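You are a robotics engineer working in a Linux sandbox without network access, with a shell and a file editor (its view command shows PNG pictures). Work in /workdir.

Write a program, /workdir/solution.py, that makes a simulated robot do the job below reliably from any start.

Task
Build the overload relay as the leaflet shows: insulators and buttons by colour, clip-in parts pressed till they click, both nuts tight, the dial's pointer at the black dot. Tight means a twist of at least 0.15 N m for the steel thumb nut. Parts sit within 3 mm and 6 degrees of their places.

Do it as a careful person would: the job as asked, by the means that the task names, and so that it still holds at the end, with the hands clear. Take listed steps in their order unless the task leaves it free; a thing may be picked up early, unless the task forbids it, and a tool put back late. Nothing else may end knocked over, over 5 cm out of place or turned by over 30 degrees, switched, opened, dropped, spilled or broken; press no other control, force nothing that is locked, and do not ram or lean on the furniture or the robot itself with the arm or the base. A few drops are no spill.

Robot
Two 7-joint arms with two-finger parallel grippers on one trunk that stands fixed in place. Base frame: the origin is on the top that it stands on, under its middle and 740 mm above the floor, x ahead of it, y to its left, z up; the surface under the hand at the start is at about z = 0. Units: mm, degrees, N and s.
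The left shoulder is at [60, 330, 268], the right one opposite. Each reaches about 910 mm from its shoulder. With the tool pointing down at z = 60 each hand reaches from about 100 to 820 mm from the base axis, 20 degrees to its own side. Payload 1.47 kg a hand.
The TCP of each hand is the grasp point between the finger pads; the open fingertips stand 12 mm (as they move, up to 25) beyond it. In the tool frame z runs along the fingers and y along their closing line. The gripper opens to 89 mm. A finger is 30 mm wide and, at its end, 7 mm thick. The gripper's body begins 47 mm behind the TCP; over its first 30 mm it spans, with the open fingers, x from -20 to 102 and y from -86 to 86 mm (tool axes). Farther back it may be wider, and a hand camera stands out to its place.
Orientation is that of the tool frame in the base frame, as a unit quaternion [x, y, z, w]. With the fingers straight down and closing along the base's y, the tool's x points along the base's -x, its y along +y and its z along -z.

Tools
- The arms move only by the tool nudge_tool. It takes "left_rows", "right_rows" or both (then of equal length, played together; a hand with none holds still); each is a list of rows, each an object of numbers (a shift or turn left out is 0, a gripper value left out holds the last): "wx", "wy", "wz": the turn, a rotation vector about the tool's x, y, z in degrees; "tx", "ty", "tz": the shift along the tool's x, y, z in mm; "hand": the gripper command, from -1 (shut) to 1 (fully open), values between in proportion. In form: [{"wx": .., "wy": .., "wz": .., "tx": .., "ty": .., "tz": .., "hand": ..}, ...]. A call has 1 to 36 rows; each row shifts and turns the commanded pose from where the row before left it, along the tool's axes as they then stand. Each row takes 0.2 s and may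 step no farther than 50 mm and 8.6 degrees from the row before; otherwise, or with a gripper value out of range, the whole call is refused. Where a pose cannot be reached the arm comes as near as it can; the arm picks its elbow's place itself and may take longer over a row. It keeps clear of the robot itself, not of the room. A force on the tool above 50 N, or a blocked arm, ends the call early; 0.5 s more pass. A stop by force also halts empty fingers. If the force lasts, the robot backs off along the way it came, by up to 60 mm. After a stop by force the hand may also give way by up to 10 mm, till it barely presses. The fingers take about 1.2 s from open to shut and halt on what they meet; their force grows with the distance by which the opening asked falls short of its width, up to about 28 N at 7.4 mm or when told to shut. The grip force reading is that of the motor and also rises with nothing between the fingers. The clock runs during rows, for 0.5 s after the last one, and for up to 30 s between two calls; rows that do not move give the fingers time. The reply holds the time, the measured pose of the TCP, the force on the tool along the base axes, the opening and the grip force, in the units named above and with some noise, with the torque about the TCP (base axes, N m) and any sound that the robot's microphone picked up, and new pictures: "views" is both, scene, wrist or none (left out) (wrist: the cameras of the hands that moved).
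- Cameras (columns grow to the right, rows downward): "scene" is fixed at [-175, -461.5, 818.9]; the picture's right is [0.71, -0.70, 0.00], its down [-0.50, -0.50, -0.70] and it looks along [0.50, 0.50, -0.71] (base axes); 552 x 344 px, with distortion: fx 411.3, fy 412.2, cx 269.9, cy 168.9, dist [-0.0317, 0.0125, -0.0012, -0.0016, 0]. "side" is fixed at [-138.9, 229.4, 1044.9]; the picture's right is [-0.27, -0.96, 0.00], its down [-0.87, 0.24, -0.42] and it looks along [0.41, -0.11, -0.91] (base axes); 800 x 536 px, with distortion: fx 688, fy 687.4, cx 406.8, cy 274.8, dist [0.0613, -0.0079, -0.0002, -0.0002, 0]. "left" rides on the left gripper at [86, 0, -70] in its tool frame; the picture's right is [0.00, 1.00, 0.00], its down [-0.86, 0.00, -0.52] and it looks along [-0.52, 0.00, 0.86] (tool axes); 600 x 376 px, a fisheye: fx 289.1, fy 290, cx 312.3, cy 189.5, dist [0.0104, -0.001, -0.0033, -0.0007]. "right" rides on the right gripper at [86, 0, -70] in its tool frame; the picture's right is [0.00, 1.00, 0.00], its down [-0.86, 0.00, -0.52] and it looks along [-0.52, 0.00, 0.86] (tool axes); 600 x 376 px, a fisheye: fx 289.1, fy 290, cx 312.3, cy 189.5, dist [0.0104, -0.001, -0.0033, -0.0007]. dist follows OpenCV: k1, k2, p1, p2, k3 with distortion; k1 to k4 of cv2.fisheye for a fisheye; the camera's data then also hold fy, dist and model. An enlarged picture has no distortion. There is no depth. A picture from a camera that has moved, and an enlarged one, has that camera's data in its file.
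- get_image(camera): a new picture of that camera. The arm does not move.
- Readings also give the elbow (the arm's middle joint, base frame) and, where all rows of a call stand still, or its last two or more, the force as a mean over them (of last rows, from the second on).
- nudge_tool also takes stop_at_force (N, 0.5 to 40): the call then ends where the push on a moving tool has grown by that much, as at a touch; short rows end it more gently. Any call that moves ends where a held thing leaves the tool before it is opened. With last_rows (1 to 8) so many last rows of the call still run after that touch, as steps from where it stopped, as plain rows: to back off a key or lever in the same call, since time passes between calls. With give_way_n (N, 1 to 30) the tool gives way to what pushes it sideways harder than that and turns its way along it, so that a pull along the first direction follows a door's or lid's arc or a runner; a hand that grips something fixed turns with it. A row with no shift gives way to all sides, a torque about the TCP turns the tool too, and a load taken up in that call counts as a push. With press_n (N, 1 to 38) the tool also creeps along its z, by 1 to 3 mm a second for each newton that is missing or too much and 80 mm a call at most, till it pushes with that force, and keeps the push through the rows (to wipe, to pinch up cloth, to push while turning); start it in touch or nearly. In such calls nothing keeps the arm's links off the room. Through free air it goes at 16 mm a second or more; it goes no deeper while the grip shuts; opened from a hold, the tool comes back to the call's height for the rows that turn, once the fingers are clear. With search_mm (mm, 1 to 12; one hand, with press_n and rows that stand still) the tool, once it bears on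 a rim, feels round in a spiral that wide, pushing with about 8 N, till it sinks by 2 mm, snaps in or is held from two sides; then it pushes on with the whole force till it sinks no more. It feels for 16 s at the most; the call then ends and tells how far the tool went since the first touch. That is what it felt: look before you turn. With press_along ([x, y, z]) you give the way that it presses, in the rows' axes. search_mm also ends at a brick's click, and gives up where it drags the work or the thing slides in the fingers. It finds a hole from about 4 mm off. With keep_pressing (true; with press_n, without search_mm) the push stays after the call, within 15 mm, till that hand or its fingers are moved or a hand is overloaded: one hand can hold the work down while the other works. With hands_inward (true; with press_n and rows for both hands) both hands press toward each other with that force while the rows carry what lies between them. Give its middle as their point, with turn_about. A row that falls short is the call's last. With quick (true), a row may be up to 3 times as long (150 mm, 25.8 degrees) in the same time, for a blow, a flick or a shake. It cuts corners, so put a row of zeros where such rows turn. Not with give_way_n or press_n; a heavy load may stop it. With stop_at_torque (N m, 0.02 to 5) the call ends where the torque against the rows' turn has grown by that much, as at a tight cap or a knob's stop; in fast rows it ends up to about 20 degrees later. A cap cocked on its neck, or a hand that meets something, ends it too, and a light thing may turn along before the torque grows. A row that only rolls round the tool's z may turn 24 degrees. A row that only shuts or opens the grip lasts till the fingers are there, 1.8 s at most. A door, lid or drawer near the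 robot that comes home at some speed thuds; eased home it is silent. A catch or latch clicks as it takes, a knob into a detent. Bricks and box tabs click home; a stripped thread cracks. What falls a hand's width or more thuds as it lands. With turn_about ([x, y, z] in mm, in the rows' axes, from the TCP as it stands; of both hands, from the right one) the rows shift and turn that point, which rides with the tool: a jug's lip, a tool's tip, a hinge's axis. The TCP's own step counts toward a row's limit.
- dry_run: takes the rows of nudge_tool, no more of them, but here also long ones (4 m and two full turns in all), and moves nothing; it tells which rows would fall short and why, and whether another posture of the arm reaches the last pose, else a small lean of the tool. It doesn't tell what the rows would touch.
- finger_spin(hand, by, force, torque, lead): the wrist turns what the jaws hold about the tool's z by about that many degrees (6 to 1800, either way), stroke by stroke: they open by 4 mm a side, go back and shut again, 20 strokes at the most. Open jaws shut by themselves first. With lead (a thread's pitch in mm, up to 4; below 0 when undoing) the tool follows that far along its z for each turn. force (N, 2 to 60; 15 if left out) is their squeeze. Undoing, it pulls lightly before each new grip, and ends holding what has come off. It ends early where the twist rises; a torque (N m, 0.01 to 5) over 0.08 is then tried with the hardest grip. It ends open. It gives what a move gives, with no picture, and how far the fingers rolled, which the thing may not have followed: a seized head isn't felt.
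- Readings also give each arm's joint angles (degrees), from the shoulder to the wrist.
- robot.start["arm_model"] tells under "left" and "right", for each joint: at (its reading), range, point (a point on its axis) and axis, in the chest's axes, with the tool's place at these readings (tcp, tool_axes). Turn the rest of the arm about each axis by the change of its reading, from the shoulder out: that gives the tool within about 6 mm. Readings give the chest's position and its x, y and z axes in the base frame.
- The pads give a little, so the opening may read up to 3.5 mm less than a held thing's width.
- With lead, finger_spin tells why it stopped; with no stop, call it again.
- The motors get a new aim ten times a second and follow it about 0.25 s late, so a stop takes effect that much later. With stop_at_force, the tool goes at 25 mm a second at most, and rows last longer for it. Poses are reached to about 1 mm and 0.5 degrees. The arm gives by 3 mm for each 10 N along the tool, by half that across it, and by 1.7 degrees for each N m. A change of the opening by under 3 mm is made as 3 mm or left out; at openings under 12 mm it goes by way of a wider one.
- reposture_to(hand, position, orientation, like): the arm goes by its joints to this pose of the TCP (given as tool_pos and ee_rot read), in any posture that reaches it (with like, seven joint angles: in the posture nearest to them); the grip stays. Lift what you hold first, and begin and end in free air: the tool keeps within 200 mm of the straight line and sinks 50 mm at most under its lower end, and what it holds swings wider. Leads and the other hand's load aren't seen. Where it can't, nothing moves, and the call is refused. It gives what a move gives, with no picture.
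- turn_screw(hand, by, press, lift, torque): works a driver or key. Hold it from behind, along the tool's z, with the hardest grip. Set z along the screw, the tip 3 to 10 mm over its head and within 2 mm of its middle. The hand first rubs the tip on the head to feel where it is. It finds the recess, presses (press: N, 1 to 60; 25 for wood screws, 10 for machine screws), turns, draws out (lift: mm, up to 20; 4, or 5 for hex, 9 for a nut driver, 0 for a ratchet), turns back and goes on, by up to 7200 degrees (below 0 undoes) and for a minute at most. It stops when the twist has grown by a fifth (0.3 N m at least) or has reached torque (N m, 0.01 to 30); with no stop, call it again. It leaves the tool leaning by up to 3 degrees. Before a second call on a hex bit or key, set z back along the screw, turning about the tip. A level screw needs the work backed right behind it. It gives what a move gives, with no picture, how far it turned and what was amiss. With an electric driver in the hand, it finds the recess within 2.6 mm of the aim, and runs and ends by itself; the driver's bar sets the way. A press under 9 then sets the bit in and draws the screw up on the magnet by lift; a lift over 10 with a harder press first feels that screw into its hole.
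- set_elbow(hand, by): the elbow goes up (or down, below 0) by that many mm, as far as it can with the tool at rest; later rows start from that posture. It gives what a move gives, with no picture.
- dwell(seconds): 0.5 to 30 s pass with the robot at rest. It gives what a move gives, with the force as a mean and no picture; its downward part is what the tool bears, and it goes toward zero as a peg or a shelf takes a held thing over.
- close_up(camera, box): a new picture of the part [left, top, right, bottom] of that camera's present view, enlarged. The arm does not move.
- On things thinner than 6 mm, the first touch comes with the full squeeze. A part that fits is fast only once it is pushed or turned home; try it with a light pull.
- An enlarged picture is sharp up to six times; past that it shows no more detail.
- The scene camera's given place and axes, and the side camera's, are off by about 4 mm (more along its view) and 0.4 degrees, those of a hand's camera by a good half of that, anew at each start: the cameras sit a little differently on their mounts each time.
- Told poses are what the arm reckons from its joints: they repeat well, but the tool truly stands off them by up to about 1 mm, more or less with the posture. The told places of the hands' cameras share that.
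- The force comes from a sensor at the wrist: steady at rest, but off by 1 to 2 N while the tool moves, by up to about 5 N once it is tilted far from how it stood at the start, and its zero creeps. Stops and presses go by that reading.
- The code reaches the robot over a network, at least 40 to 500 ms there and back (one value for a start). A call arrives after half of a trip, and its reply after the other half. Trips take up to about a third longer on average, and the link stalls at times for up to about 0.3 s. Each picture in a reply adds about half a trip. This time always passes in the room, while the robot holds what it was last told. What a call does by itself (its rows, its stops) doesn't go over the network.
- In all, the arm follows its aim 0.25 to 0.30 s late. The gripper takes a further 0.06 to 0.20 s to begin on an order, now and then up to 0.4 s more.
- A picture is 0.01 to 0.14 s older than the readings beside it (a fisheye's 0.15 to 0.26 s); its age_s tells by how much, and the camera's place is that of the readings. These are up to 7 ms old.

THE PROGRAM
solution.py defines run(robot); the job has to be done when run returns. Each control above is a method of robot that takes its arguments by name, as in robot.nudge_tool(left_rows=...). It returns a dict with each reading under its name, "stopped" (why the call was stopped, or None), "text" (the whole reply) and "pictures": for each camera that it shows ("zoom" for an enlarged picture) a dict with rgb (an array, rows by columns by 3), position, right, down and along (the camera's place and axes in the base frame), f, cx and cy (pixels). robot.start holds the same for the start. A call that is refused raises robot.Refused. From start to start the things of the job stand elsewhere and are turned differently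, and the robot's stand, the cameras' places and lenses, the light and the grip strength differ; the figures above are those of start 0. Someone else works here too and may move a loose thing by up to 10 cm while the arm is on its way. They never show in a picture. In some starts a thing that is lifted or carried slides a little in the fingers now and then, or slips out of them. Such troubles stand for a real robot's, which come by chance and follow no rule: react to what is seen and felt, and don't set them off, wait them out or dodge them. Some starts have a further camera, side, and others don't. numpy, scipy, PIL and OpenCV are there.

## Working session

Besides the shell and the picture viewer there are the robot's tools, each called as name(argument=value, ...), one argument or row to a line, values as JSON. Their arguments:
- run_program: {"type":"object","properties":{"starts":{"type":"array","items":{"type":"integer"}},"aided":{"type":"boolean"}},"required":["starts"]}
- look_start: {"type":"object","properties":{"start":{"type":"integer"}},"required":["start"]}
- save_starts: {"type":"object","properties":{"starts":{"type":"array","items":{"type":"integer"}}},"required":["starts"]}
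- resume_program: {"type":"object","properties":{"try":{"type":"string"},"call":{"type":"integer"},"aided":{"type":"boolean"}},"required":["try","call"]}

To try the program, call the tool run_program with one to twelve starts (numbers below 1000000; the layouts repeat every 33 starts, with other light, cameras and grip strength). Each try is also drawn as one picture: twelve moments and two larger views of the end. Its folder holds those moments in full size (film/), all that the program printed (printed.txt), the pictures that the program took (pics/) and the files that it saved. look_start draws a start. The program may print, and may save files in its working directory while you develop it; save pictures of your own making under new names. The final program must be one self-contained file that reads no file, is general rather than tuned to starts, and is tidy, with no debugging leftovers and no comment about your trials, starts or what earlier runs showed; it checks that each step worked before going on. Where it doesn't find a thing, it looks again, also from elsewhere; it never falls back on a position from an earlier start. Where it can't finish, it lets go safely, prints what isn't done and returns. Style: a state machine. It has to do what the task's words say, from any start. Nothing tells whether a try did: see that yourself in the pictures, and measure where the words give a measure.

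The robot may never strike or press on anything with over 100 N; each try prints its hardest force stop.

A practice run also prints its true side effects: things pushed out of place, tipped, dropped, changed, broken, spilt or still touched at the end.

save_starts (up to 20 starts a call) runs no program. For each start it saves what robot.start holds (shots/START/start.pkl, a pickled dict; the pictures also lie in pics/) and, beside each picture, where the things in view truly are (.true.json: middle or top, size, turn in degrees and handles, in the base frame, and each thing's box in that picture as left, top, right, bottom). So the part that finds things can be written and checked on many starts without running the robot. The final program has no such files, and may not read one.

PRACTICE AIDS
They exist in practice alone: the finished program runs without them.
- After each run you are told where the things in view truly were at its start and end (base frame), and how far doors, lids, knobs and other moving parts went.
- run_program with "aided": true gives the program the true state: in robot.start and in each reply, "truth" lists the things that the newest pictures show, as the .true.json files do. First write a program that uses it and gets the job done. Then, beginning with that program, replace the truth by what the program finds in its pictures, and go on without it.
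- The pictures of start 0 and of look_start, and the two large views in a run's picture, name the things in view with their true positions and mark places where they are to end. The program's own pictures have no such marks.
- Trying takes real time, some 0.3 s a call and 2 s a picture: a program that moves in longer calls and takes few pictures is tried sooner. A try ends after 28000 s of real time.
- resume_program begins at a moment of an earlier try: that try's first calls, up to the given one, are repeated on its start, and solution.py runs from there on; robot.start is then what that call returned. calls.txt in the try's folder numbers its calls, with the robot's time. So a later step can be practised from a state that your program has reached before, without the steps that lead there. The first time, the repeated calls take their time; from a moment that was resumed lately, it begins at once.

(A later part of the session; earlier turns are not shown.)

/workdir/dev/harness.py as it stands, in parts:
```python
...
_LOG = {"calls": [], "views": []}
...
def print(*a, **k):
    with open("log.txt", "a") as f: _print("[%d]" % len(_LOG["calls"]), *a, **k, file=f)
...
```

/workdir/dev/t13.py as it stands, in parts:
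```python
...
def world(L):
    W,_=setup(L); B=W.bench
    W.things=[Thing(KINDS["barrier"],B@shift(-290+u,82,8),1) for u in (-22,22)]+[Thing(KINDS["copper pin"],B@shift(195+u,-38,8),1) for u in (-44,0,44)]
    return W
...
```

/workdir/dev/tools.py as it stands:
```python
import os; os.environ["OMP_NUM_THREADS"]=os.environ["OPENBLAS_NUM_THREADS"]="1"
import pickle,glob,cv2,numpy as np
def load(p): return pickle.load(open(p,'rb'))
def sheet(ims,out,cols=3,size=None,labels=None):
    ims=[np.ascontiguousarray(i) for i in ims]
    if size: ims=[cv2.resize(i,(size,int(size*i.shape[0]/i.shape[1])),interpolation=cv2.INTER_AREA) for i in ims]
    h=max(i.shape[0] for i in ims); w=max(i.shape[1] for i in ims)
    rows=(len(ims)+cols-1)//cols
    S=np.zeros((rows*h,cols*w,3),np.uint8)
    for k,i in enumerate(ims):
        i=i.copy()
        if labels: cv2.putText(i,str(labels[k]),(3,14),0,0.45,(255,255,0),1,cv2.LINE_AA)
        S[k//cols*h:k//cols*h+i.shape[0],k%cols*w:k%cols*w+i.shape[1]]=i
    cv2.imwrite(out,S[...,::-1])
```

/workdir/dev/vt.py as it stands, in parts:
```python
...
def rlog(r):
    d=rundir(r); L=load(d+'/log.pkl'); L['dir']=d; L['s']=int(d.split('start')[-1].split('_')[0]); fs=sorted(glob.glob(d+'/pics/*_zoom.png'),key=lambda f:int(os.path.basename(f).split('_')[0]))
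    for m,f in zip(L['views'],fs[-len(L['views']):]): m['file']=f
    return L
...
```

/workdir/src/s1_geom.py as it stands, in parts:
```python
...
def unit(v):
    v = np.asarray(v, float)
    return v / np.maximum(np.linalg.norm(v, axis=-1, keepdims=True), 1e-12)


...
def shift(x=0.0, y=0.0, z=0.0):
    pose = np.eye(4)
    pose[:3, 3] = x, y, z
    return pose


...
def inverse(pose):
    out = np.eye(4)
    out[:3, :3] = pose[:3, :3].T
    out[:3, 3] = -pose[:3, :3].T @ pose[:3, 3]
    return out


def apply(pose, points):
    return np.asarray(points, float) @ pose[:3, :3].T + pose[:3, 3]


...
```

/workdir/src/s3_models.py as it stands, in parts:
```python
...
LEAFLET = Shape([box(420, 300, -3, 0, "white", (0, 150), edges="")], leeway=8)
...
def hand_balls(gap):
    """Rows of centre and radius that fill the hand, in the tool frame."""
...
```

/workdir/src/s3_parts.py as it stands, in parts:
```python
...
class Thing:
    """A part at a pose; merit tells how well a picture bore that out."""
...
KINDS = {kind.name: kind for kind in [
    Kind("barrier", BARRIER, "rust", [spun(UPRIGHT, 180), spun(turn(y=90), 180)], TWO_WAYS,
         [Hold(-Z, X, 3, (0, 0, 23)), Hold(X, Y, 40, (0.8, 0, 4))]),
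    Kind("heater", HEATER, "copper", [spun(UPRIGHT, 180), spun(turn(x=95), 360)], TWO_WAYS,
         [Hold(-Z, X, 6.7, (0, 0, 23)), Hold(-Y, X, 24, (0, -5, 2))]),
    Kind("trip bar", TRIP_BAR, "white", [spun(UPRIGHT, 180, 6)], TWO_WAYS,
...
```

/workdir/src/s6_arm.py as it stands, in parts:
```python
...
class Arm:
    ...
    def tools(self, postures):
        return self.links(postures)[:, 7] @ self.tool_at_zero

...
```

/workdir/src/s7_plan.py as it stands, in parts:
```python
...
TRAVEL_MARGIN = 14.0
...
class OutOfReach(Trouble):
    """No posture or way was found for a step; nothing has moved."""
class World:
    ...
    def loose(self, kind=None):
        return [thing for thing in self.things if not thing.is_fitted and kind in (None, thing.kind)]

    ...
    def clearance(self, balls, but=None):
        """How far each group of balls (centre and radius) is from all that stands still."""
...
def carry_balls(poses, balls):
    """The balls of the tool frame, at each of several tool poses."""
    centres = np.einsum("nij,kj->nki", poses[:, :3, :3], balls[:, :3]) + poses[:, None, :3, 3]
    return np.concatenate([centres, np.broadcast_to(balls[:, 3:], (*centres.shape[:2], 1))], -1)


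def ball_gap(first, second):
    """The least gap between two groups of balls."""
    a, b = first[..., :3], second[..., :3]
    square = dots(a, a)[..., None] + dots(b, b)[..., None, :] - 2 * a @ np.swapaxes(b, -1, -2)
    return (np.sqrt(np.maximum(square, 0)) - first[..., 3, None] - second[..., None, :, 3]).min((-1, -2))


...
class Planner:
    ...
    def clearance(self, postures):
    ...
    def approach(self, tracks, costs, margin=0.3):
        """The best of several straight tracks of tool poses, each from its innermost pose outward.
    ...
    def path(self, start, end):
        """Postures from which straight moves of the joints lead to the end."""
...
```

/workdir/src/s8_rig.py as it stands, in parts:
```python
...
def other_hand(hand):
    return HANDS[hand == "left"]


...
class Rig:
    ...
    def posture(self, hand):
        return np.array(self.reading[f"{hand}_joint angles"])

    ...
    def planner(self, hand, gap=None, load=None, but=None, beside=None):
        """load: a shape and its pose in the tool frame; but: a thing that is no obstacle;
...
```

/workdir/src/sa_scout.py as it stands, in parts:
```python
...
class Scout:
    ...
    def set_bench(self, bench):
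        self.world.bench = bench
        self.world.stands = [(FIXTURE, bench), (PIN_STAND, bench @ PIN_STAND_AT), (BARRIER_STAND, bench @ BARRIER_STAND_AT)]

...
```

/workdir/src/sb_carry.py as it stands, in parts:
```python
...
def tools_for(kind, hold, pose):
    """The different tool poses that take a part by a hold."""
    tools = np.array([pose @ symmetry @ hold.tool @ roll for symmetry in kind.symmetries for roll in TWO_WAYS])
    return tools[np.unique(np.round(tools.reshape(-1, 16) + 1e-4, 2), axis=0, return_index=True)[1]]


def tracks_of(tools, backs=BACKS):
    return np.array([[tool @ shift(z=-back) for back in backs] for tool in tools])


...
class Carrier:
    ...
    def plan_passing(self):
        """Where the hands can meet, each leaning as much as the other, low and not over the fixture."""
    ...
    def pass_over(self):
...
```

```bash
cd /workdir && cat src/sb_carry.py src/sc_fit.py dev/e6.py dev/harness.py resume.py mk.sh dev/pic.py; head -70 runs/014_start1/log.txt
```

```text
# ---------------------------------------------------------------------------------------
# Picking parts up, passing them from hand to hand and putting them down
# ---------------------------------------------------------------------------------------

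BACKS = (0, 8, 20, 40, 70)


def tools_for(kind, hold, pose):
    """The different tool poses that take a part by a hold."""
    tools = np.array([pose @ symmetry @ hold.tool @ roll for symmetry in kind.symmetries for roll in TWO_WAYS])
    return tools[np.unique(np.round(tools.reshape(-1, 16) + 1e-4, 2), axis=0, return_index=True)[1]]


def tracks_of(tools, backs=BACKS):
    return np.array([[tool @ shift(z=-back) for back in backs] for tool in tools])


def tilts(tools):
    return np.degrees(np.arccos(np.clip(-tools[:, 2, 2], -1, 1)))


class Carrier:
    def __init__(self, rig, scout):
        self.rig, self.scout, self.world = rig, scout, rig.world
        self.hand = self.kind = self.hold = None

    @property
    def in_hand(self):
        """The held part's pose in the tool frame."""
        return self.rig.loads[self.hand][1]

    def plan_pick(self, thing, holds):
        options = []
        for hand, hold in itertools.product(HANDS, holds):
            tools = tools_for(thing.kind, hold, thing.pose)
            tools = tools[tilts(tools) < 35]
            for room in (7, 3.5, 2) if len(tools) else ():
                opening = min(hold.width + 2 * room, WIDEST)
                found = self.rig.planner(hand, opening, but=thing).approach(tracks_of(tools), tilts(tools) / 20)
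                if found:
                    which, cost, posture = found
                    options.append((cost + hold.cost + 4 / room, hand, hold, tools[which], opening, posture))
                    break
        if not options:
            raise OutOfReach(f"no hand can take the {thing.name}")
        return min(options, key=lambda option: option[0])[1:]

    def pick(self, thing):
        hand, hold, tool, opening, posture = self.plan_pick(thing, thing.kind.holds)
        print("pick", thing.name, hand, hold.width, opening, posture.round())
        grasp = inverse(thing.pose) @ tool
        self.rig.travel(hand, posture, opening)
        for back in (thing.shape.reach + 5, 0):
            view = self.rig.snap(hand, thing.centre, 2.2 * thing.shape.reach + 20)
            seen = examine(view, self.world, thing.kind, thing.pose, thing)
            print("  seen", np.round(np.array(seen.debug, float), 2), np.round(apart(seen.pose, thing.pose), 2))
            if seen.merit < FAIR_MERIT:
                raise Trouble(f"the {thing.name} is not where it was")
            thing.pose = seen.pose
            self.rig.feel_way(hand, thing.pose @ grasp @ shift(z=-back))
        self.close_on(hand, thing.kind, hold, thing.pose)
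        self.world.things.remove(thing)
        self.rig.glide(hand, self.rig.tool(hand) @ shift(z=-BACKS[-1]), 12)
        self.measure()

    def plan_passing(self):
        """Where the hands can meet, each leaning as much as the other, low and not over the fixture."""
        giver, taker = self.hand, other_hand(self.hand)
        own = hand_balls(self.hold.width + 6)
        across = heading(self.rig.arms[taker].shoulder - self.rig.arms[giver].shoulder)
        places = [(shift(x, y, z) @ turn(z=across + yaw), z / 80 + abs(yaw) / 60)
                  for x in (170, 250, 330) for y in (-160, -80, 0, 80, 160) for z in (80, 120, 170, 240) for yaw in (-30, 0, 30)]
        options = []
        for hold in self.kind.holds:
            for grasp in tools_for(self.kind, hold, self.in_hand) if hold.is_for_fitting else ():
                free = ball_gap(own, carry_balls(grasp[None], hand_balls(hold.width + 12))[0])
                if free > 1:
                    forward = unit(Z - grasp[:3, 2])
                    side = unit(np.cross(0.05 * (X + grasp[:3, 0]) - Z - grasp[:3, 2], forward))
                    meeting = shift(*apply(self.in_hand, self.kind.shape.centre))
                    meeting[:3, :3] = np.array([forward, side, np.cross(forward, side)]).T
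                    for place, cost in places:
                        over_fixture = np.linalg.norm((place - self.world.bench)[:2, 3]) < 120
                        options.append((cost + 3 * over_fixture + hold.cost - 2 * grasp[2, 0], place @ inverse(meeting), hold, grasp))
        options.sort(key=lambda option: option[0])
        planner = self.rig.planner(giver, load=self.rig.loads[giver])
        for _, tool, hold, grasp in options[:600]:
            if self.world.clearance(carry_balls(np.array([tool, tool @ grasp]), own)).min() > TRAVEL_MARGIN + 6:
                giving = planner.approach(tracks_of([tool], (50, 25, 0)), [0], TRAVEL_MARGIN + 5)
                if giving and giving[1] < 2.5:
                    taking = self.rig.planner(taker, hold.width + 12, beside=[giving[2]]).approach(tracks_of([tool @ grasp]), [0])
                    if taking and taking[1] < 2.5:
                        return giving[2], taking[2], hold, inverse(self.in_hand) @ grasp
        raise OutOfReach(f"the {self.kind.name} can't be passed to the other hand")

    def pass_over(self):
        giver, taker, shape, width = self.hand, other_hand(self.hand), self.kind.shape, self.hold.width
        giving, taking, hold, grasp = self.plan_passing()
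        self.rig.travel(giver, giving)
        print("pass", giving.round(), taking.round(), self.rig.tool(giver)[:3, 3].round())
        self.rig.swing_open(taker, taking, hold.width + 12)
        pose = self.rig.tool(giver) @ self.in_hand
        for back in (25, 0):
            view = self.rig.snap(taker, apply(pose, shape.centre), 2 * shape.reach + 24)
            before = pose
            pose, share = fit_pose([view], shape, pose, np.diag([2.5, 2.5, 2.5, 2, 2, 2]), (4, 3, 2, 1.2, 0.7, 0.5))
            print("  offered", round(share, 2), (inverse(before) @ pose)[:3, 3].round(2), turn_of(inverse(before) @ pose).round(1))
            self.rig.feel_way(taker, pose @ grasp @ shift(z=-back))
            print("  short by", np.round(apart(self.rig.tool(taker), pose @ grasp @ shift(z=-back)), 2))
        self.close_on(taker, self.kind, hold, pose)
        print("  forces", self.rig.force(giver), self.rig.force(taker))
        self.rig.grip(giver, width + 8)
        self.rig.loads[giver] = None
        self.rig.glide(giver, self.rig.tool(giver) @ shift(z=-50), 10)
        self.measure()

    def close_on(self, hand, kind, hold, pose):
        in_hand = inverse(self.rig.tool(hand)) @ pose
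        self.rig.grip(hand, 0)
        print("  gap", self.rig.gap(hand), hold.width)
        if not -3.6 < self.rig.gap(hand) - hold.width < 1.5:
            raise Trouble(f"the fingers did not close on the {kind.name}")
        self.hand, self.kind, self.hold = hand, kind, hold
        self.rig.loads[hand] = kind.shape, in_hand

    def measure(self):
        """Looks how the part lies between the fingers."""
        shape, tool = self.kind.shape, self.rig.tool(self.hand)
        view = self.rig.snap(self.hand, apply(tool @ self.in_hand, shape.centre), 2 * shape.reach + 16)
        spread = np.kron(np.eye(2), self.in_hand[:3, :3].T) @ np.diag([2, 2, 1, 1, 5, 1])
        pose, share = fit_pose([view], shape, view.tool @ self.in_hand, spread, (3, 2, 1.2, 0.7, 0.4))
        change = inverse(view.tool) @ pose @ inverse(self.in_hand)
        print("  in hand", round(share, 2), (apply(inverse(view.tool) @ pose, shape.centre) - apply(self.in_hand, shape.centre)).round(2), turn_of(change).round(1))
        self.rig.loads[self.hand] = shape, inverse(view.tool) @ pose

    def let_go(self, room):
        self.rig.grip(self.hand, min(self.hold.width + 2 * room, WIDEST))
        self.rig.loads[self.hand] = None


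# ---------------------------------------------------------------------------------------
# Fitting parts
# ---------------------------------------------------------------------------------------

HOVER = 100.0


class Fitter:
    def __init__(self, rig, carrier):
        self.rig, self.carrier, self.world = rig, carrier, rig.world

    def plan(self, job):
        carrier = self.carrier
        seats = np.array([job.seat @ symmetry for symmetry in job.kind.symmetries])
        tools = self.world.bench @ seats @ inverse(carrier.in_hand)
        seats, tools = seats[tilts(tools) < 30], tools[tilts(tools) < 30]
        tracks = [[shift(z=rise) @ tool for rise in np.linspace(0, HOVER - job.seat[2, 3], 7)] for tool in tools]
        for room in (5, 3, 2):
            found = self.rig.planner(carrier.hand, carrier.hold.width + 2 * room).approach(tracks, np.zeros(len(tracks)))
            if found:
                return seats[found[0]], found[2], room
        raise OutOfReach(f"the {job.kind.name} can't be brought to its seat as it is held")

    def post_watcher(self, job):
        """Brings the other hand's camera to where it sees the seat from aside."""
        hand, watcher = self.carrier.hand, other_hand(self.carrier.hand)
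        target = apply(self.world.bench @ job.seat, (0, 0, job.entry + 10))
        poses = looking_poses(target, 300, (55, 65, 45), 30.0)
        closing = self.rig.tool(hand)[:3, 1]
        costs = np.repeat([0, 0.3, 0.6], len(poses) // 3) + 3 * (poses[:, :3, 1] @ closing) ** 2
        posture = self.rig.posture(hand)
        lowered, _ = self.rig.arms[hand].solve(shift(z=job.seat[2, 3] - HOVER) @ self.rig.tool(hand), posture[None])
        planner = self.rig.planner(watcher, WIDEST, beside=[posture, lowered[0]])
        points = target + np.array([(x, y, z) for x in (-5, 5) for y in (-5, 5) for z in (-5, 5)])
        _, outlook = self.rig.best_outlook({watcher: planner}, poses, costs, points)
        self.rig.swing_open(watcher, outlook, WIDEST)

    def sight_fixture(self, hand):
        bench = self.world.bench
        view = self.rig.snap(hand, apply(bench, (0, 0, 30)), 200)
        blockers = self.world.bodies()[1:] + [(load[0], self.rig.tool(side) @ load[1]) for side, load in self.rig.loads.items() if load]
        pose, share = fit_pose([view], FIXTURE, bench, level_spread(bench, 2, 2, 0.3, 0.5), (3, 2, 1.3, 0.9, 0.6), in_sight(view, blockers))
        print("  fixture", hand, round(share, 2), (inverse(bench) @ pose)[:3, 3].round(2), turn_of(inverse(bench) @ pose).round(2))
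        return pose

    def both_views(self, hand, target, width):
        """Where a hand's camera puts the fixture, and both cameras' pictures of a point, brought to agree on it."""
        benches = {side: self.sight_fixture(side) for side in HANDS}
        views = [self.rig.snap(side, target, width) for side in HANDS]
        for side, view in zip(HANDS, views):
            view.camera = benches[hand] @ inverse(benches[side]) @ view.camera
        return benches[hand], views

    def take_aim(self):
        carrier, shape = self.carrier, self.carrier.kind.shape
        self.rig.pause()
        tool = self.rig.tool(carrier.hand)
        held = tool @ carrier.in_hand
        bench, views = self.both_views(carrier.hand, apply(held, shape.centre), 2 * shape.reach + 20)
        spread = np.kron(np.eye(2), carrier.in_hand[:3, :3].T) @ np.diag([3, 1.5, 3, 1, 5, 1])
        for use in ([views[HANDS.index(carrier.hand)]], views):
            pose, share = fit_pose(use, shape, held, spread, (3, 2, 1.2, 0.7, 0.4), self.world.bodies())
            print("  aim", len(use), [round(float(agreement([v], shape, pose, self.world.bodies())), 2) for v in use], (inverse(tool) @ pose - carrier.in_hand)[:3, 3].round(2), turn_of(inverse(tool) @ pose @ inverse(carrier.in_hand)).round(1))
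        self.rig.loads[carrier.hand] = shape, inverse(tool) @ pose
        return bench


def run(robot):
    rig = Rig(robot); scout = Scout(rig); W = rig.world; first = 0
    if _STATE: first = restore(rig, scout)
    else:
        scout.rise(); scout.find_bench(); hand = scout.find_leaflet()
        scout.calibrate(hand); scout.calibrate(other_hand(hand))
        scout.expect_stocked_parts()
        scout.survey(lambda: all(len([t for t in W.loose(k) if t.merit > GOOD_MERIT]) >= sum(j.kind is k for j in JOBS) for k in KINDS.values()))
    C = Carrier(rig, scout); F = Fitter(rig, C)
    def rep(tag, seat):
        r = rig.reading; h = C.hand
        p = inverse(seat) @ rig.tool(h) @ ih
        print("   ", tag, p[:3, 3].round(1), turn_of(p).round(1), rig.force(h).round(), "gap", rig.gap(h), (r["stopped"] or "")[:70], r.get("heard", ""))
    for n, job in list(enumerate(JOBS))[first:]:
        checkpoint(rig, n)
        thing = W.loose(job.kind)[0]
        C.pick(thing)
        if not C.hold.is_for_fitting: C.pass_over()
        h = C.hand
        seat, posture, room = F.plan(job)
        rig.travel(h, posture)
        F.post_watcher(job)
        rig.glide(h, shift(z=max(job.entry, 25 if n < 7 else 0) + 8) @ W.bench @ seat @ inverse(C.in_hand))
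        S = F.take_aim() @ seat; ih = C.in_hand
        rig.glide(h, shift(z=job.entry + 3) @ S @ inverse(ih), 5); rep("corrected", S)
        rig.touch(h, shift(z=-1) @ S @ inverse(ih)); rep("touch", S)
        if job.fastening == "screw":
            for k in range(3):
                rig.call("finger_spin", hand=h, by=1800, torque=0.25, lead=1.0); rep("spin", S)
                print([l for l in rig.reading['text'].split('\n') if not l.startswith(('left_','right_','chest','left j','right j'))])
                if rig.reading["stopped"]: break
        else:
            for f in (10, 17, 24):
                rig.play(h, [{}] * 8, press_n=f); rep("press %d" % f, S)
                if "heard" in rig.reading: break
        C.let_go(room); rep("open", S)
        rig.glide(h, shift(z=HOVER - job.seat[2, 3]) @ rig.tool(h))
        t = Thing(job.kind, W.bench @ seat); t.is_fitted = True; W.things.append(t)
        B, views = F.both_views(h, t.centre, 2 * t.shape.reach + 20); S = B @ seat
        p, a = fit_pose(views, job.kind.shape, S, level_spread(S, 1, 3, 2, 2), (3, 2, 1, .6), W.bodies(t))
        print("  seated", round(a, 2), (inverse(S) @ p)[:3, 3].round(2), turn_of(inverse(S) @ p).round(1))


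# ---- development harness
import pickle as _pickle, time as _time, traceback as _tb, sys as _sys
np.set_printoptions(suppress=True, linewidth=170)
_LOG = {"calls": [], "views": []}
class _Recorder:
    def __init__(self, robot):
        self._robot = robot; self.start = robot.start; self.Refused = robot.Refused
    def __getattr__(self, name):
        def method(**k):
            t = _time.time()
            r = getattr(self._robot, name)(**k)
            _LOG["calls"].append((name, k, {a: b for a, b in r.items() if a != "pictures"}, _time.time() - t))
            if "zoom" in r.get("pictures", {}):
                _LOG["pic"] = {a: b for a, b in r["pictures"]["zoom"].items() if a != "rgb"}
            return r
        return method
_snap = Rig.snap
def _logged_snap(self, hand, *a, **k):
    v = _snap(self, hand, *a, **k)
    _LOG["views"].append(dict(call=len(_LOG["calls"]), pic=_LOG["pic"], hand=hand, tool=v.tool, gap=self.gap(hand), mount=self.mounts[hand].copy(),
                              balls=v.arm_balls, white=v.white, by=_sys._getframe(1).f_code.co_name, bench=self.world.bench,
                              things=[(t.name, t.pose) for t in self.world.things]))
    v.meta = _LOG["views"][-1]; v.meta["hands"] = [(self.gap(h), self.tool(h)) for h in HANDS]
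    _LOG["leaflet"] = [p for _, p in self.world.leaflet]; _LOG["bench"] = self.world.bench; _LOG["mounts"] = self.mounts
    return v
Rig.snap = _logged_snap
_fit_pose = fit_pose
def fit_pose(views, shape, pose, *a, **k):
    r = _fit_pose(views, shape, pose, *a, **k)
    name = next((k.name for k in KINDS.values() if k.shape is shape), "fixture")
    for v in views:
        v.meta.setdefault("fits", []).append((name, r[0], pose, r[1])); v.meta["camera"] = v.camera
    return r
def checkpoint(rig, tag):
    W = rig.world
    _LOG.setdefault("points", {})[len(_LOG["calls"])] = _pickle.dumps(dict(tag=tag, start=_LOG["start"], mounts=rig.mounts, whites=rig.whites, rests=rig.rests, bench=W.bench,
        leaflet=[p for _, p in W.leaflet], things=[(t.name, t.pose, t.merit, t.is_fitted) for t in W.things]))
    print("CHECKPOINT", tag)
def restore(rig, scout):
    S = _STATE; W = rig.world
    rig.mounts, rig.whites, rig.rests = S["mounts"], S["whites"], S["rests"]; scout.set_bench(S["bench"]); W.leaflet = [(LEAFLET, p) for p in S["leaflet"]]
    for n, p, m, f in S["things"]:
        W.things.append(Thing(KINDS[n], p, m)); W.things[-1].is_fitted = f
    rig.pause()
    return S["tag"]
_STATE = None
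_print = print
def print(*a, **k):
    with open("log.txt", "a") as f: _print("[%d]" % len(_LOG["calls"]), *a, **k, file=f)
def say(*a):
    print(*a); _print("[%d]" % len(_LOG["calls"]), *a)
_run = run
def run(robot):
    t = _time.time(); c = _time.process_time()
    rec = _Recorder(robot)
    if _STATE:
        _LOG["start"] = _STATE["start"]; _LOG["calls"] += [("old", {}, {}, 0)] * _STATE["call"]
        rec.start = dict(_LOG["start"], pictures={h: dict(p, rgb=np.zeros((376, 600, 3), np.uint8)) for h, p in _LOG["start"]["pictures"].items()})
    else:
        _LOG["start"] = dict(robot.start, truth=None, text=None, pictures={h: dict(robot.start["pictures"][h], rgb=None) for h in HANDS})
    try:
        _run(rec)
    except Exception:
        print(_tb.format_exc()); _print(_tb.format_exc()[-300:])
    finally:
        _pickle.dump(_LOG, open("log.pkl", "wb"))
        print("real %.0f s, cpu %.0f s, calls %d, pictures %d" % (_time.time() - t, _time.process_time() - c, len(_LOG["calls"]), len(_LOG["views"])))
# python resume.py RUNDIR CALL : appends the checkpoint of that call to solution.py
import pickle,sys,base64
L=pickle.load(open('runs/'+sys.argv[1]+'/log.pkl','rb')); c=int(sys.argv[2])
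open('solution.py','a').write('\nimport base64\n_STATE=dict(_pickle.loads(base64.b64decode(%r)),call=%d)\n'%(base64.b64encode(L['points'][c]),c))
#!/bin/sh
# dev build: sh mk.sh [extra files]
cat src/s*.py "$@" dev/harness.py > solution.py && python -m py_compile solution.py
from vt import *
import sys
L=rlog(sys.argv[1] if sys.argv[1].isdigit() else '/workdir/runs/'+sys.argv[1]); ims=[];lab=[]
size=400
for a in sys.argv[2:]:
    if a.startswith('s'): size=int(a[1:]); continue
    lo,hi=map(int,(a.split('-')*2)[:2])
    for m in L['views']:
        if lo<=m['call']<=hi:
            v=rview(m); ims.append(draw(v,[(KINDS[n].shape if n in KINDS else FIXTURE,p) for n,p,*_ in m.get('fits',[])[-1:]])); lab.append('%d %s'%(m['call'],m['by']))
sheet(ims,'/tmp/a.png',min(len(ims),1600//size),size,lab)
[4] bench [np.float32(0.8855531), np.float32(0.868704)] [310. -69.  -5.] -88.0
[8] leaflet left 1.0 [  0. 190.] 1.2612425462290956e-16
[11]   calib view 0.7320698 [ 3.6 -0.8 -0. ] [ 52.  -2.   2. 130.   6.  48. 130.]
[14]   calib view 0.86473703 [ 2.3 -1.4 -0.6] [  46.   16.    3.  105.   13.   70. -137.]
[17]   calib view 0.88802147 [ 2.3 -2.  -1. ] [ 63.  -5.  11. 137. -31.  45. -84.]
[20]   calib view 0.8352832 [ 3.1 -2.9 -0.8] [ 56.  10.   6. 113.  -6.  62. -35.]
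[20] calib left [-0.8  -0.65  0.59  0.05  0.2   0.12] [308.31 -72.39  -6.52] [ -0.01  -0.08 -88.  ]
[26]   calib view 0.9117219 [ 1.3  0.2 -7.5] [ 51. -12.   0. 138.  -5.  58. -46.]
[29]   calib view 0.9307474 [-1.1 -3.4 -7. ] [  41.   -1.   -5.  127.   11.   68. -149.]
[32]   calib view 0.9462371 [-0.4  2.4 -6.8] [ 66. -33.   1. 162. -30.  45. -93.]
[35]   calib view 0.92530555 [ 0.4 -2.6 -7.7] [ 36. -23.   3. 150.   8.  50. 114.]
[35] calib right [-0.43 -0.85 -8.49  0.03  0.07  0.27] [307.27 -73.19  -5.67] [ -0.16  -0.13 -87.94]
[39] found trip bar [434.9  87.4  -1.9] [0.99 0.99 1.   1.   1.  ]
[40] found heater [ 410.1 -141.5    3.7] [0.95 0.72 1.   1.   1.  ]
[41] found heater [166.7  64.4   3.7] [0.83 0.76 1.   1.   1.  ]
[42] found heater [ 120.7 -109.8    3.5] [0.76 0.8  1.   1.   1.  ]
[42] found blue insulator [ 121.  -155.     6.3] [0.98 0.88 1.   1.   1.  ]
[43] found red insulator [ 119.5 -227.6    6.3] [0.98 0.86 1.   1.   1.  ]
[43] found blue button [ 172.8 -234.3    0.9] [0.88 0.96 1.   1.   1.  ]
[45] found red button [432.4 -48.4   0.8] [0.84 0.94 1.   1.   1.  ]
[47] found yellow insulator [ 193.7 -324.2    6.4] [0.98 0.91 1.   1.   1.  ]
[52] found cover [ 484.3 -420.1   14.3] [0.82 0.96 0.99 1.   1.  ]
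[53] found dial [ 289.6 -459.1    0.5] [0.94 1.   1.   1.   1.  ]
[54] found thumb nut [ 189.8 -475.6    0.4] [0.88 1.   1.   1.   1.  ]
[55] found thumb nut [ 364.8 -354.7    0.5] [0.98 0.97 1.   1.   1.  ]
[61] found contact block [501.3 296.8   6.5] [0.91 0.96 1.   1.   1.  ]
[63] CHECKPOINT 0
[63] pick barrier right 3 17 [  61.   43.    0.   73.   -0.   64. -121.]
[70]   seen [0.93 1.   0.95 1.   1.  ] [0.15 0.11]
[73]   seen [0.95 1.   0.87 1.   1.  ] [0.32 0.14]
[75]   gap 2.9 3
[78]   in hand 1.0 [ 0.54 -0.85 -0.16] [-0.3  0.3  0.6]
[84]   fixture left 0.81 [-1.32  0.91 -0.6 ] [ 0.13  0.18 -0.06]
[85]   fixture right 0.9 [-0.25 -0.32 -0.09] [ 0.03 -0.01  0.  ]
[87]   aim 1 [1.0] [ 1.71  0.54 -3.2 ] [ 0.2 -0.1  0.1]
[87]   aim 2 [1.0, 1.0] [ 0.66  0.63 -0.82] [ 0.2 -0.1 -0.2]
[88]     corrected [ 0.5  0.1 24.1] [ 0.  -0.2 -0.1] [-0. -0.  0.] gap 2.9  
[89]     touch [ 0.4 -0.5  0.4] [ 0.2 -0.2 -0.1] [-1. -1.  3.] gap 2.9  
[90]     press 10 [ 0.8 -0.7  0.4] [ 0.2  0.  -0.3] [ 0. -1.  7.] gap 2.9  
[91]     press 17 [ 1.  -1.2  0.4] [ 0.   0.1 -0.4] [-4. -4. 15.] gap 3.2  
[92]     press 24 [ 1.1 -1.1  0.3] [ 0.1  0.1 -0.4] [-6. -7. 23.] gap 3.2  
[93]     open [ 1.  -1.1  0.2] [ 0.1  0.1 -0.4] [-0.  0.  0.] gap 12.7  
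[96]   fixture left 0.74 [-1.06  1.12 -0.91] [-0.25  0.25 -0.07]
[97]   fixture right 0.85 [-0.67  0.16 -0.17] [-0.31 -0.29  0.08]
[99]   seated 0.99 [ 0.45 -0.56 -0.33] [-0.2 -0.2 -0.1]
[99] CHECKPOINT 1
[99] pick barrier right 3 17 [  59.   35.    0.   87.   -0.   59. -123.]
[105]   seen [0.92 1.   0.93 1.   1.  ] [0.14 0.17]
[108]   seen [0.92 1.   0.87 1.   1.  ] [0.2  0.16]
[110]   gap 3.2 3
[113]   in hand 1.0 [ 0.14 -0.91 -0.12] [-0.4 -0.1 -0.1]
[119]   fixture left 0.76 [-0.74  1.13 -0.95] [-0.23  0.16 -0.07]
[120]   fixture right 0.85 [-0.62 -0.35 -0.13] [-0.34 -0.15  0.07]
[122]   aim 1 [1.0] [ 1.11 -0.15 -2.98] [ 0.5 -0.8 -0. ]
[122]   aim 2 [1.0, 0.96] [ 0.19  0.02 -0.33] [ 0.5  0.  -0.5]
[123]     corrected [ 0.4  0.4 23.7] [ 0.1  0.1 -0.1] [ 0.  0. -0.] gap 2.9  
[124]     touch [-0.2 -0.   0.1] [ 0.1  0.1 -0.1] [ 0.  0. -0.] gap 2.9  
[125]     press 10 [ 0.5 -0.9 -0.2] [-0.5 -0.  -0.1] [-2. -1.  9.] gap 2.9  
[126]     press 17 [ 0.6 -0.9 -0.3] [-0.5 -0.   0.1] [-5. -4. 17.] gap 2.9  
[127]     press 24 [ 0.6 -1.  -0.3] [-0.5  0.1  0.2] [-6. -6. 22.] gap 3.2  
[128]     open [ 0.6 -0.9 -0.3] [-0.5  0.1  0.2] [-0.  0. -0.] gap 12.7  
[131]   fixture left 0.74 [-0.82  1.11 -1.04] [-0.27  0.23 -0.08]
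[132]   fixture right 0.86 [-0.91 -0.04 -0.27] [-0.33 -0.25  0.06]
[134]   seated 0.99 [ 0.14 -0.87 -0.22] [-0.3  0.3 -0.1]
[134] CHECKPOINT 2
[134] pick heater left 24 38 [  53.   30.    0.   99.   -6.   48. -109.]
[140]   seen [0.86 0.73 1.   1.   1.  ] [1.35 0.38]
[143]   seen [0.91 0.73 0.99 1.   1.  ] [0.65 0.35]
[145]   gap 23.9 24
[148]   in hand 0.97 [-0.63  0.78  0.99] [ 0.1  0.1 -0.4]
```

```bash
cd /workdir && tail -8 runs/014_start1/calls.txt | cut -c1-600; cat dev/vt.py; cat dev/t11.py dev/t13.py dev/t7.py dev/truth.py
```

```text
142 192.9 s dwell
143 192.9 s close_up
144 195.8 s nudge_tool
145 197.2 s nudge_tool
146 199.0 s nudge_tool
147 200.0 s dwell
148 200.1 s close_up
149 201.6 s reposture_to
from tools import *
import glob
for f in sorted(glob.glob('/workdir/src/s*.py')): exec(compile(open(f).read(),f,'exec'))
def toolpose(st,h):
    T=shift(*st[h+'_tool_pos']); T[:3,:3]=Rotation.from_quat(st[h+'_ee_rot']).as_matrix(); return T
def lview(path,h,mount=None):
    p=load(path); return View(p,toolpose(p['state'],h),p['state'][h+'_finger_gap'],mount)
def draw(v,items,gamma=0.7,k=1,blockers=()):
    im=(255*(v.rgb/255.)**gamma).astype(np.uint8)
    im=cv2.resize(im,None,fx=k,fy=k,interpolation=cv2.INTER_CUBIC)
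    for sh,pose in items:
        _,_,px,n=v.visible_edges(sh,pose,blockers)
        for p in (px+0.5)*k-0.5: cv2.circle(im,(int(p[0]*16),int(p[1]*16)),14,(0,255,0),-1,cv2.LINE_AA,4)
    return im
def dims(shape,ms,poses):
    """per-solid corrections from matches"""
    for k,s in enumerate(shape.solids):
        A=[];B=[];W=[]
        for m,pose in zip(ms,poses):
            sel=shape.owner[m.numbers]==k
            if not sel.any(): continue
            P=m.points[sel]; r=m.misfit(pose)[sel]
            g=np.stack([(dots(m.view.project(apply(pose,P+0.01*e))-m.found[sel],m.normals[sel])-r)/0.01 for e in np.eye(3)],1)
            u=(P-s.centre)/np.maximum(s.half,1e-9)
            if s.is_mark: u[:,2]=1
            sx,sy=g[:,0]*u[:,0]/2,g[:,1]*u[:,1]/2
            if s.is_round: sx,sy=sx+sy,0*sy
            A.append(np.stack([g[:,0],g[:,1],sx,sy,g[:,2]*(1-u[:,2])/2,g[:,2]*(1+u[:,2])/2],1));B.append(r);W.append(m.trust[sel])
        if not A: continue
        A=np.concatenate(A);B=np.concatenate(B);W=np.concatenate(W); x=np.zeros(6)
        for c in [4,3,2,1.5,1,1,.7,.7,.7]:
            w=W/(1+((B+A@x)/c)**2)**2
            x=-np.linalg.solve((A.T*w)@A+np.eye(6)*0.3,(A.T*w)@B)
        sz=2*s.half[:2]+x[2:4]
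        print(k,'cyl' if s.is_round else 'box',s.colour,'size',sz[:1 if s.is_round else 2].round(2),'z',(s.centre[2]+np.array([-1,1])*s.half[2]+x[4:]).round(2),'at',(s.centre[:2]+x[:2]).round(2),'n',len(B),'good %.2f'%np.mean((np.abs(B+A@x)<0.8)*W))
np.set_printoptions(suppress=True,linewidth=160)
import os,json
def rundir(r):
    return r if os.path.isdir(str(r)) else glob.glob('/workdir/runs/%03d_*'%int(r))[0]
def rlog(r):
    d=rundir(r); L=load(d+'/log.pkl'); L['dir']=d; L['s']=int(d.split('start')[-1].split('_')[0]); fs=sorted(glob.glob(d+'/pics/*_zoom.png'),key=lambda f:int(os.path.basename(f).split('_')[0]))
    for m,f in zip(L['views'],fs[-len(L['views']):]): m['file']=f
    return L
def rview(m):
    p=dict(m['pic']); p['rgb']=cv2.imread(m['file'])[...,::-1].copy()
    v=View(p,m['tool'],m['mount']); v.camera=m.get('camera',v.camera); v.hands=in_sight(v,[(hand_shape(g),t) for g,t in m.get('hands',[(m['gap'],m['tool'])])]); v.arm_balls=m['balls']; v.white=m.get('white'); return v
def fitdims(vs,shape,pose,reaches=(5,3,2,1.2),sp=None,reach=1.5,out='/tmp/a.png',cols=4,size=480):
    pose,a=fit_pose(vs,shape,pose,level_spread(pose,5,3,.3,5) if sp is None else sp,reaches); print('agree',a)
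    ps=[]
    for v in vs:
        S=np.zeros((6,2)); S[:3]=pose[:3,:3].T@v.camera[:3,:2]*0.5
        ps.append(fit_pose([v],shape,pose,S,(1,.7))[0])
    dims(shape,[Match(v,shape,p,(),reach) for v,p in zip(vs,ps)],ps)
    if out: sheet([draw(v,[(shape,p)]) for v,p in zip(vs,ps)],out,cols,size)
    return pose
from t7 import *
import sys,time
def setup(L):
    W=World({h:Arm(h,L['start']) for h in HANDS}); B=W.bench=L['bench']
    W.stands=[(FIXTURE,B),(PIN_STAND,B@PIN_STAND_AT),(BARRIER_STAND,B@BARRIER_STAND_AT)]
    foot=L['leaflet'][0]@inverse(LEAFLET_LEAN)
    W.leaflet=[(LEAFLET, foot @ face) for face in LEAFLET_FACES]
    white={}
    for h in HANDS:
        vs=[rview(dict(m,mount=L['mounts'][h])) for m in L['views'] if m['by']=='calibrate' and m['hand']==h]; white[h]=white_of(vs,[B]*len(vs))
    return W,white
if __name__=='__main__':
  bad=[];lab=[]
  for d in sorted(sum((glob.glob('/workdir/runs/'+a) for a in sys.argv[1:]),[])):
    L=rlog(d)
    if not any(m['by']=='survey' for m in L['views']): continue
    W,white=setup(L); T=truth(L['s']%33); t0=time.time(); hit={}; extra=[]; ims=[]
    for m in L['views']:
        if m['by']!='survey': continue
        v=rview(m); v.white=white[m['hand']]
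        S=Search(v,W,[]); un=S.unexplained.copy(); found=S.things(KINDS)
        im=draw(v,[(t.kind.shape,t.pose) for t in found]); im0=im.copy(); im[un]=(255,0,255); ims.append(im)
        for t in found:
            k=[i for i,q in enumerate(T) if t.name in q['name'] and np.linalg.norm((t.centre-q['centre'])[:2])<4]
            if k: hit.setdefault(k[0],[]).append(round(float(t.merit),2))
            else:
                extra.append((t.name,t.centre.round().astype(int).tolist(),round(float(t.merit),2)))
                if 'button' not in t.name and 'dial' not in t.name or t.merit<.6:
                    c=v.project(t.centre); bad.append(cv2.resize(cv2.getRectSubPix(im0,(100,100),tuple(map(float,c))),(300,300))); lab.append('%d %s %.2f'%(L['s'],t.name,t.merit))
    print(L['s'],'%.0fs'%(time.time()-t0),'MISS',[(q['name'],q['centre']) for i,q in enumerate(T) if i not in hit],'LOW',[(T[i]['name'],max(h)) for i,h in hit.items() if max(h)<.65],'\n   EXTRA',sorted(extra))
  sheet(ims,'/tmp/b.png',4,480)
  if bad: sheet(bad[:30],'/tmp/a.png',6,None,lab)
from t11 import *
def world(L):
    W,_=setup(L); B=W.bench
    W.things=[Thing(KINDS["barrier"],B@shift(-290+u,82,8),1) for u in (-22,22)]+[Thing(KINDS["copper pin"],B@shift(195+u,-38,8),1) for u in (-44,0,44)]
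    return W
if __name__=='__main__':
  ims=[];lab=[]
  for s in (23,8,6,12):
    L=rlog('../runs/011_start%d'%s); T=truth(s); W=world(L)
    for i,m in enumerate(L['views']):
        if m['by']!='zoom': continue
        v=rview(m); c=v.on_level(v.size/2,L['bench'][2,3]+10)
        if min(np.linalg.norm((c-t['centre'])[:2])-(90 if 'cover' in t['name'] else 50 if 'block' in t['name'] or 'bar' in t['name'] else 20) for t in T)>0 and W.clearance(np.array([[[*c[:2],40,3]]]))>35 and min(sh.distance(apply(inverse(p),c)) for sh,p in W.plates())>10: ims.append(v.rgb[200:400,200:400]); lab.append('%d/%d'%(s,i))
  print(len(ims))
  sheet(ims[:40],'/tmp/a.png',8,200,lab)
from vt import *
from truth import *
import json
def frame(s):
    T=truth(s); p=np.mean([t['centre'] for t in T if t['name']=='copper pin'],0); b=np.mean([t['centre'] for t in T if 'barrier' in t['name']],0)
    yaw=heading(p-b)-heading([195+289.5,-38-83])
    return shift(p[0],p[1],p[2]-35)@turn(z=yaw)@shift(-195,38)
def proj(P,X):
    v=(X-P['position'])@np.array([P['right'],P['down'],P['along']]).T
    f=v[...,:2]/np.maximum(v[...,2:],1); r2=np.minimum((f**2).sum(-1,keepdims=True),2); d=P['dist']
    return f*(1+d[0]*r2+d[1]*r2*r2)*[P['f'],P['fy']]+[P['cx'],P['cy']]
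if __name__=='__main__':
    from scipy.optimize import least_squares
    P=json.load(open('../runs/004_start0/pics/002_zoom.json')); P['rgb']=np.zeros((538,800,3),np.uint8); v=View(P); F=frame(0)
    def corners(x): return apply(shift(x[0],x[1],2)@turn(z=x[2])@turn(x=x[3]),[(-x[4]/2,x[5],0),(x[4]/2,x[5],0),(x[4]/2,0,0),(-x[4]/2,0,0)])
    r=least_squares(lambda x:(v.project(apply(F,corners(x)))-[(36,162),(637,13),(697,386),(189,531)]).ravel(),[0,170,0,60,400,300]); print(r.x.round(1),r.fun.round(1),corners(r.x).round())
    ims=[];L=[]
    for s in [1,2,4,6,8,11,14,20,23,25,12,17,21,28,31]:
        F=frame(s); P=start(s)['pictures']['side']
        u,w=np.meshgrid(np.arange(-700,700,3.6),np.arange(600,-500,-3.6)); im=P['rgb'].copy()
        cv2.polylines(im,[proj(P,apply(F,corners(r.x))).astype(np.int32)],True,(255,0,0),2)
        ims.append(cv2.remap(im,proj(P,apply(F,np.stack([u,w,0*u],-1))).astype(np.float32),None,1)); L.append(s)
        cv2.line(ims[-1],(0,int(200/3.6)),(400,int(200/3.6)),(0,255,0),1)
    sheet(ims,'/tmp/a.png',5,None,L)
    rel={}
    for s in range(33):
        for t in truth(s): rel.setdefault(t['name'],[]).append([*apply(inverse(frame(s)),t['centre']),t['tilt']])
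    for n,a in rel.items(): a=np.array(a); print(n,a.min(0).round(),a.max(0).round(),(a[:,3]>0).sum(),len(a), (a[:,2]>15).sum())
import json,glob,pickle
def truth(s):
    seen={}
    for f in glob.glob(f'/workdir/shots/{s}/pics/*.true.json'):
        for t in json.load(open(f))['things']:
            seen[(t['name'],tuple(t.get('centre',t.get('top',[]))))]=t
    return [seen[k] for k in sorted(seen)]
def start(s): return pickle.load(open(f'/workdir/shots/{s}/start.pkl','rb'))
```

```bash
cd /workdir && ls runs/014_start1 runs/014_start1/film | head -40; cd dev && python pic.py 014_start1 140-148 && echo ok
```

```text
runs/014_start1:
calls.txt
film
film.png
log.pkl
log.txt
pics
printed.txt
solution.py

runs/014_start1/film:
00_0s.png
01_23s.png
02_37s.png
03_54s.png
04_65s.png
05_82s.png
06_97s.png
07_115s.png
08_129s.png
09_156s.png
10_176s.png
11_202s.png
ok
```

View /tmp/a.png

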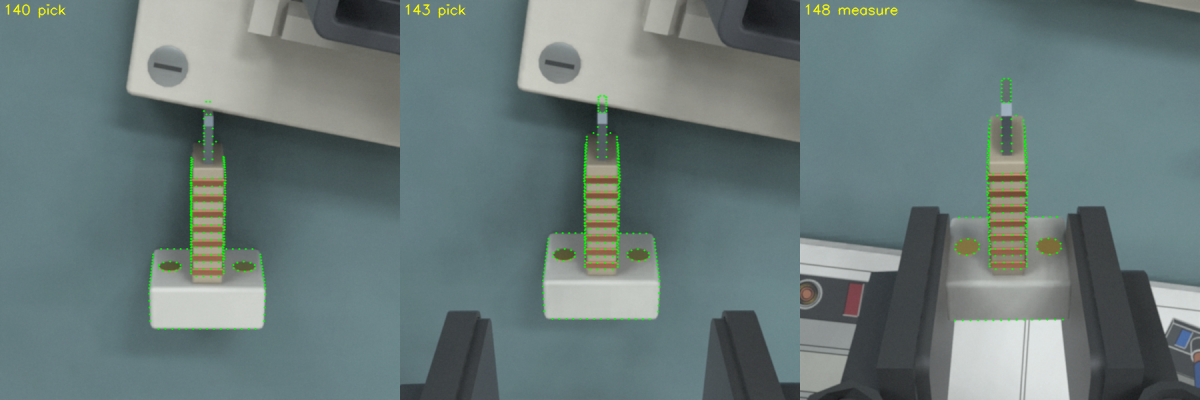

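View /workdir/runs/014_start1/film/11_202s.png

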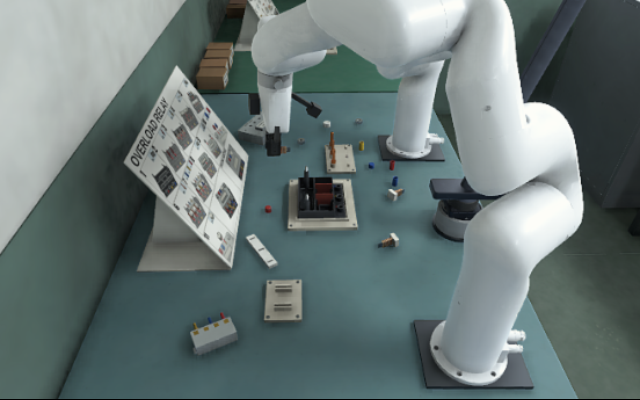

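```bash
cd /workdir/dev && cat > fake.py <<'EOF'
from vt import *
import pickle
class FakeRobot:
    class Refused(Exception): pass
def fake_rig(L, point=None, call=None):
    r=FakeRobot(); r.start=dict(L["start"], pictures={h: dict(p, rgb=np.zeros((376, 600, 3), np.uint8)) for h, p in L["start"]["pictures"].items()})
    rig=Rig(r); scout=Scout(rig); W=rig.world
    S=pickle.loads(L['points'][point or max(L['points'])])
    rig.mounts, rig.whites, rig.rests = S["mounts"], S["whites"], S["rests"]; scout.set_bench(S["bench"]); W.leaflet = [(LEAFLET, p) for p in S["leaflet"]]
    for n, p, m, f in S["things"]:
        W.things.append(Thing(KINDS[n], p, m)); W.things[-1].is_fitted = f
    rig.reading=L['calls'][(call or len(L['calls']))-1][2]
    return rig,scout
EOF
cat > t18.py <<'EOF'
from fake import *
L=rlog('../runs/014_start1')
print(L['calls'][-1][1]); print(L['calls'][-1][2]['text'])
rig,scout=fake_rig(L,call=147); W=rig.world
C=Carrier(rig,scout); t=W.loose(KINDS['heater'])[0]; W.things.remove(t)
m=L['views'][-1]; C.hand='left'; C.kind=t.kind; C.hold=t.kind.holds[1]; rig.loads['left']=(t.shape,inverse(m['tool'])@m['fits'][-1][1])
g,tk,hold,grasp=C.plan_passing(); print(g.round(),tk.round(), rig.arms['left'].tools(g[None])[0].round(2), rig.arms['right'].tools(tk[None])[0].round(2))
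P=rig.planner('left',load=rig.loads['left']); way=[rig.posture('left')]+P.path(rig.posture('left'),g); print(np.array(way).round())
print(rig.arms['left'].low,rig.arms['left'].high)
EOF
python t18.py
```

```text
{'hand': 'left', 'position': [421.7092065729444, -137.1108964299956, 124.93369043486291], 'like': [53.15837588262364, 27.840792184667585, 0.5267421796136772, 97.24215738746808, -5.645431615308765, 53.50625561654118, -110.18951274918925], 'orientation': [-0.11186878706144844, 0.9929257224072937, 0.0070203689971758835, 0.03917395413406592]}
time_s: 201.6
left_tool_pos: [422.1, -137.0, 125.2]
left_ee_rot: [-0.112, 0.993, 0.007, 0.04]
left_force: [0.0, -0.2, -0.4]
left_torque: [0.03, -0.01, 0.0]
left_finger_gap: 23.9
left_finger_force: 27.8
left_joint angles: [52.9, 27.8, 0.9, 97.2, -5.9, 53.5, -110.0]
left_elbow: [169.8, 183.1, 503.0]
right_tool_pos: [148.3, -520.5, 355.7]
right_ee_rot: [0.844, -0.537, 0.0, -0.001]
right_force: [-0.2, 0.3, -0.4]
right_torque: [-0.03, -0.03, 0.0]
right_finger_gap: 12.7
right_finger_force: 0.1
right_joint angles: [-65.8, -52.0, 0.3, 136.0, 0.3, 96.0, -0.7]
right_elbow: [-21.0, -149.0, 489.9]
chest position: [-0.1, 0.0, 268.0]
chest axes: [[1.0, 0.0, 0.0], [0.0, 1.0, 0.0], [0.0, 0.0, 1.0]]
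[ -4.  12.   2. 168. -93. -44.   0.] [ 63. -20.  -5. 160.  91.  21.  64.] [[ -0.01  -1.    -0.   249.83]
 [ -0.71   0.01  -0.7  108.23]
 [  0.7   -0.01  -0.71  81.  ]
 [  0.     0.     0.     1.  ]] [[ -0.    -1.    -0.   250.01]
 [ -0.71   0.     0.7   12.63]
 [ -0.7    0.    -0.71 147.89]
 [  0.     0.     0.     1.  ]]
[[  53.   30.    0.   99.   -6.   50. -110.]
 [  53.   28.    1.   97.   -6.   54. -110.]
 [  -1.  -16.    4.  156. -121.  -56.   50.]
 [  -4.   12.    2.  168.  -93.  -44.    0.]]
[-175. -116. -175.   -3. -175.  -95. -175.] [175. 118. 175. 181. 175. 178. 175.]
```

```bash
cd /workdir && python - <<'EOF'
import re
s=open('src/sb_carry.py').read()
a=s.index('    def plan_passing(self):'); b=s.index('    def pass_over(self):')
s=s[:a]+'''    def meetings(self, grasp):
        """Costs and poses of the giving tool at which both tools lean alike, straight out from their shoulders."""
        centre = apply(self.in_hand, self.kind.shape.centre)
        for place in itertools.product((160, 210, 260, 310), (-100, -50, 0, 50, 100), (90, 130, 180, 240)):
            outward = unit([(place - self.rig.arms[hand].shoulder) * (1, 1, 0) for hand in (self.hand, other_hand(self.hand))])
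            lean = min((1 - grasp[2, 2]) / (1 - outward[0] @ outward[1]), 1)
            tool = shift(*place)
            tool[:3, :3] = Rotation.align_vectors(lean ** 0.5 * outward - (1 - lean) ** 0.5 * Z, [Z, grasp[:3, 2]])[0].as_matrix()
            over_fixture = np.linalg.norm((tool - self.world.bench)[:2, 3]) < 110
            yield place[2] / 80 + abs(place[1]) / 200 + 2 * over_fixture, tool @ shift(*-centre)

    def plan_passing(self):
        giver, taker = self.hand, other_hand(self.hand)
        own = hand_balls(self.hold.width + 6)
        options = [(cost + hold.cost - 2 * grasp[2, 0], tool, hold, grasp)
                   for hold in self.kind.holds if hold.is_for_fitting for grasp in tools_for(self.kind, hold, self.in_hand)
                   if ball_gap(own, carry_balls(grasp[None], hand_balls(hold.width + 12))[0]) > 1
                   for cost, tool in self.meetings(grasp)]
        planner = self.rig.planner(giver, load=self.rig.loads[giver])
        for _, tool, hold, grasp in sorted(options, key=lambda option: option[0])[:400]:
            if self.world.clearance(carry_balls(np.array([tool, tool @ grasp]), own)).min() > TRAVEL_MARGIN + 6:
                giving = planner.approach(tracks_of([tool], (50, 25, 0)), [0], TRAVEL_MARGIN + 5)
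                if giving and giving[1] < 2.5:
                    taking = self.rig.planner(taker, hold.width + 12, beside=[giving[2]]).approach(tracks_of([tool @ grasp]), [0])
                    if taking and taking[1] < 2.5:
                        return giving[2], taking[2], hold, inverse(self.in_hand) @ grasp
        raise OutOfReach(f"the {self.kind.name} can't be passed to the other hand")

'''+s[b:]
open('src/sb_carry.py','w').write(s)
h=open('dev/harness.py').read()
h=h.replace("""            r = getattr(self._robot, name)(**k)
""","""            try: r = getattr(self._robot, name)(**k)
            except self.Refused as e:
                print("REFUSED", name, e, np.round(k.get("like", 0))); _LOG.setdefault("refused", []).append((len(_LOG["calls"]), name, k)); raise
""")
open('dev/harness.py','w').write(h)
EOF
cd dev && python t18.py | tail -14
```

```text
right_joint angles: [-65.8, -52.0, 0.3, 136.0, 0.3, 96.0, -0.7]
right_elbow: [-21.0, -149.0, 489.9]
chest position: [-0.1, 0.0, 268.0]
chest axes: [[1.0, 0.0, 0.0], [0.0, 1.0, 0.0], [0.0, 0.0, 1.0]]
[  71.  -39.  -13.  164. -154.   -9.  115.] [  58.  -54.   -0.  161. -157.  -29.  -55.] [[ -0.22  -0.95   0.21 159.54]
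 [ -0.71   0.01  -0.7   28.23]
 [  0.67  -0.31  -0.68 180.9 ]
 [  0.     0.     0.     1.  ]] [[  0.21  -0.95   0.21 139.54]
 [ -0.71   0.     0.7  -67.36]
 [ -0.67  -0.3   -0.68 244.74]
 [  0.     0.     0.     1.  ]]
[[  53.   30.    0.   99.   -6.   50. -110.]
 [  71.  -39.  -13.  164. -154.   -9.  115.]]
[-175. -116. -175.   -3. -175.  -95. -175.] [175. 118. 175. 181. 175. 178. 175.]
```

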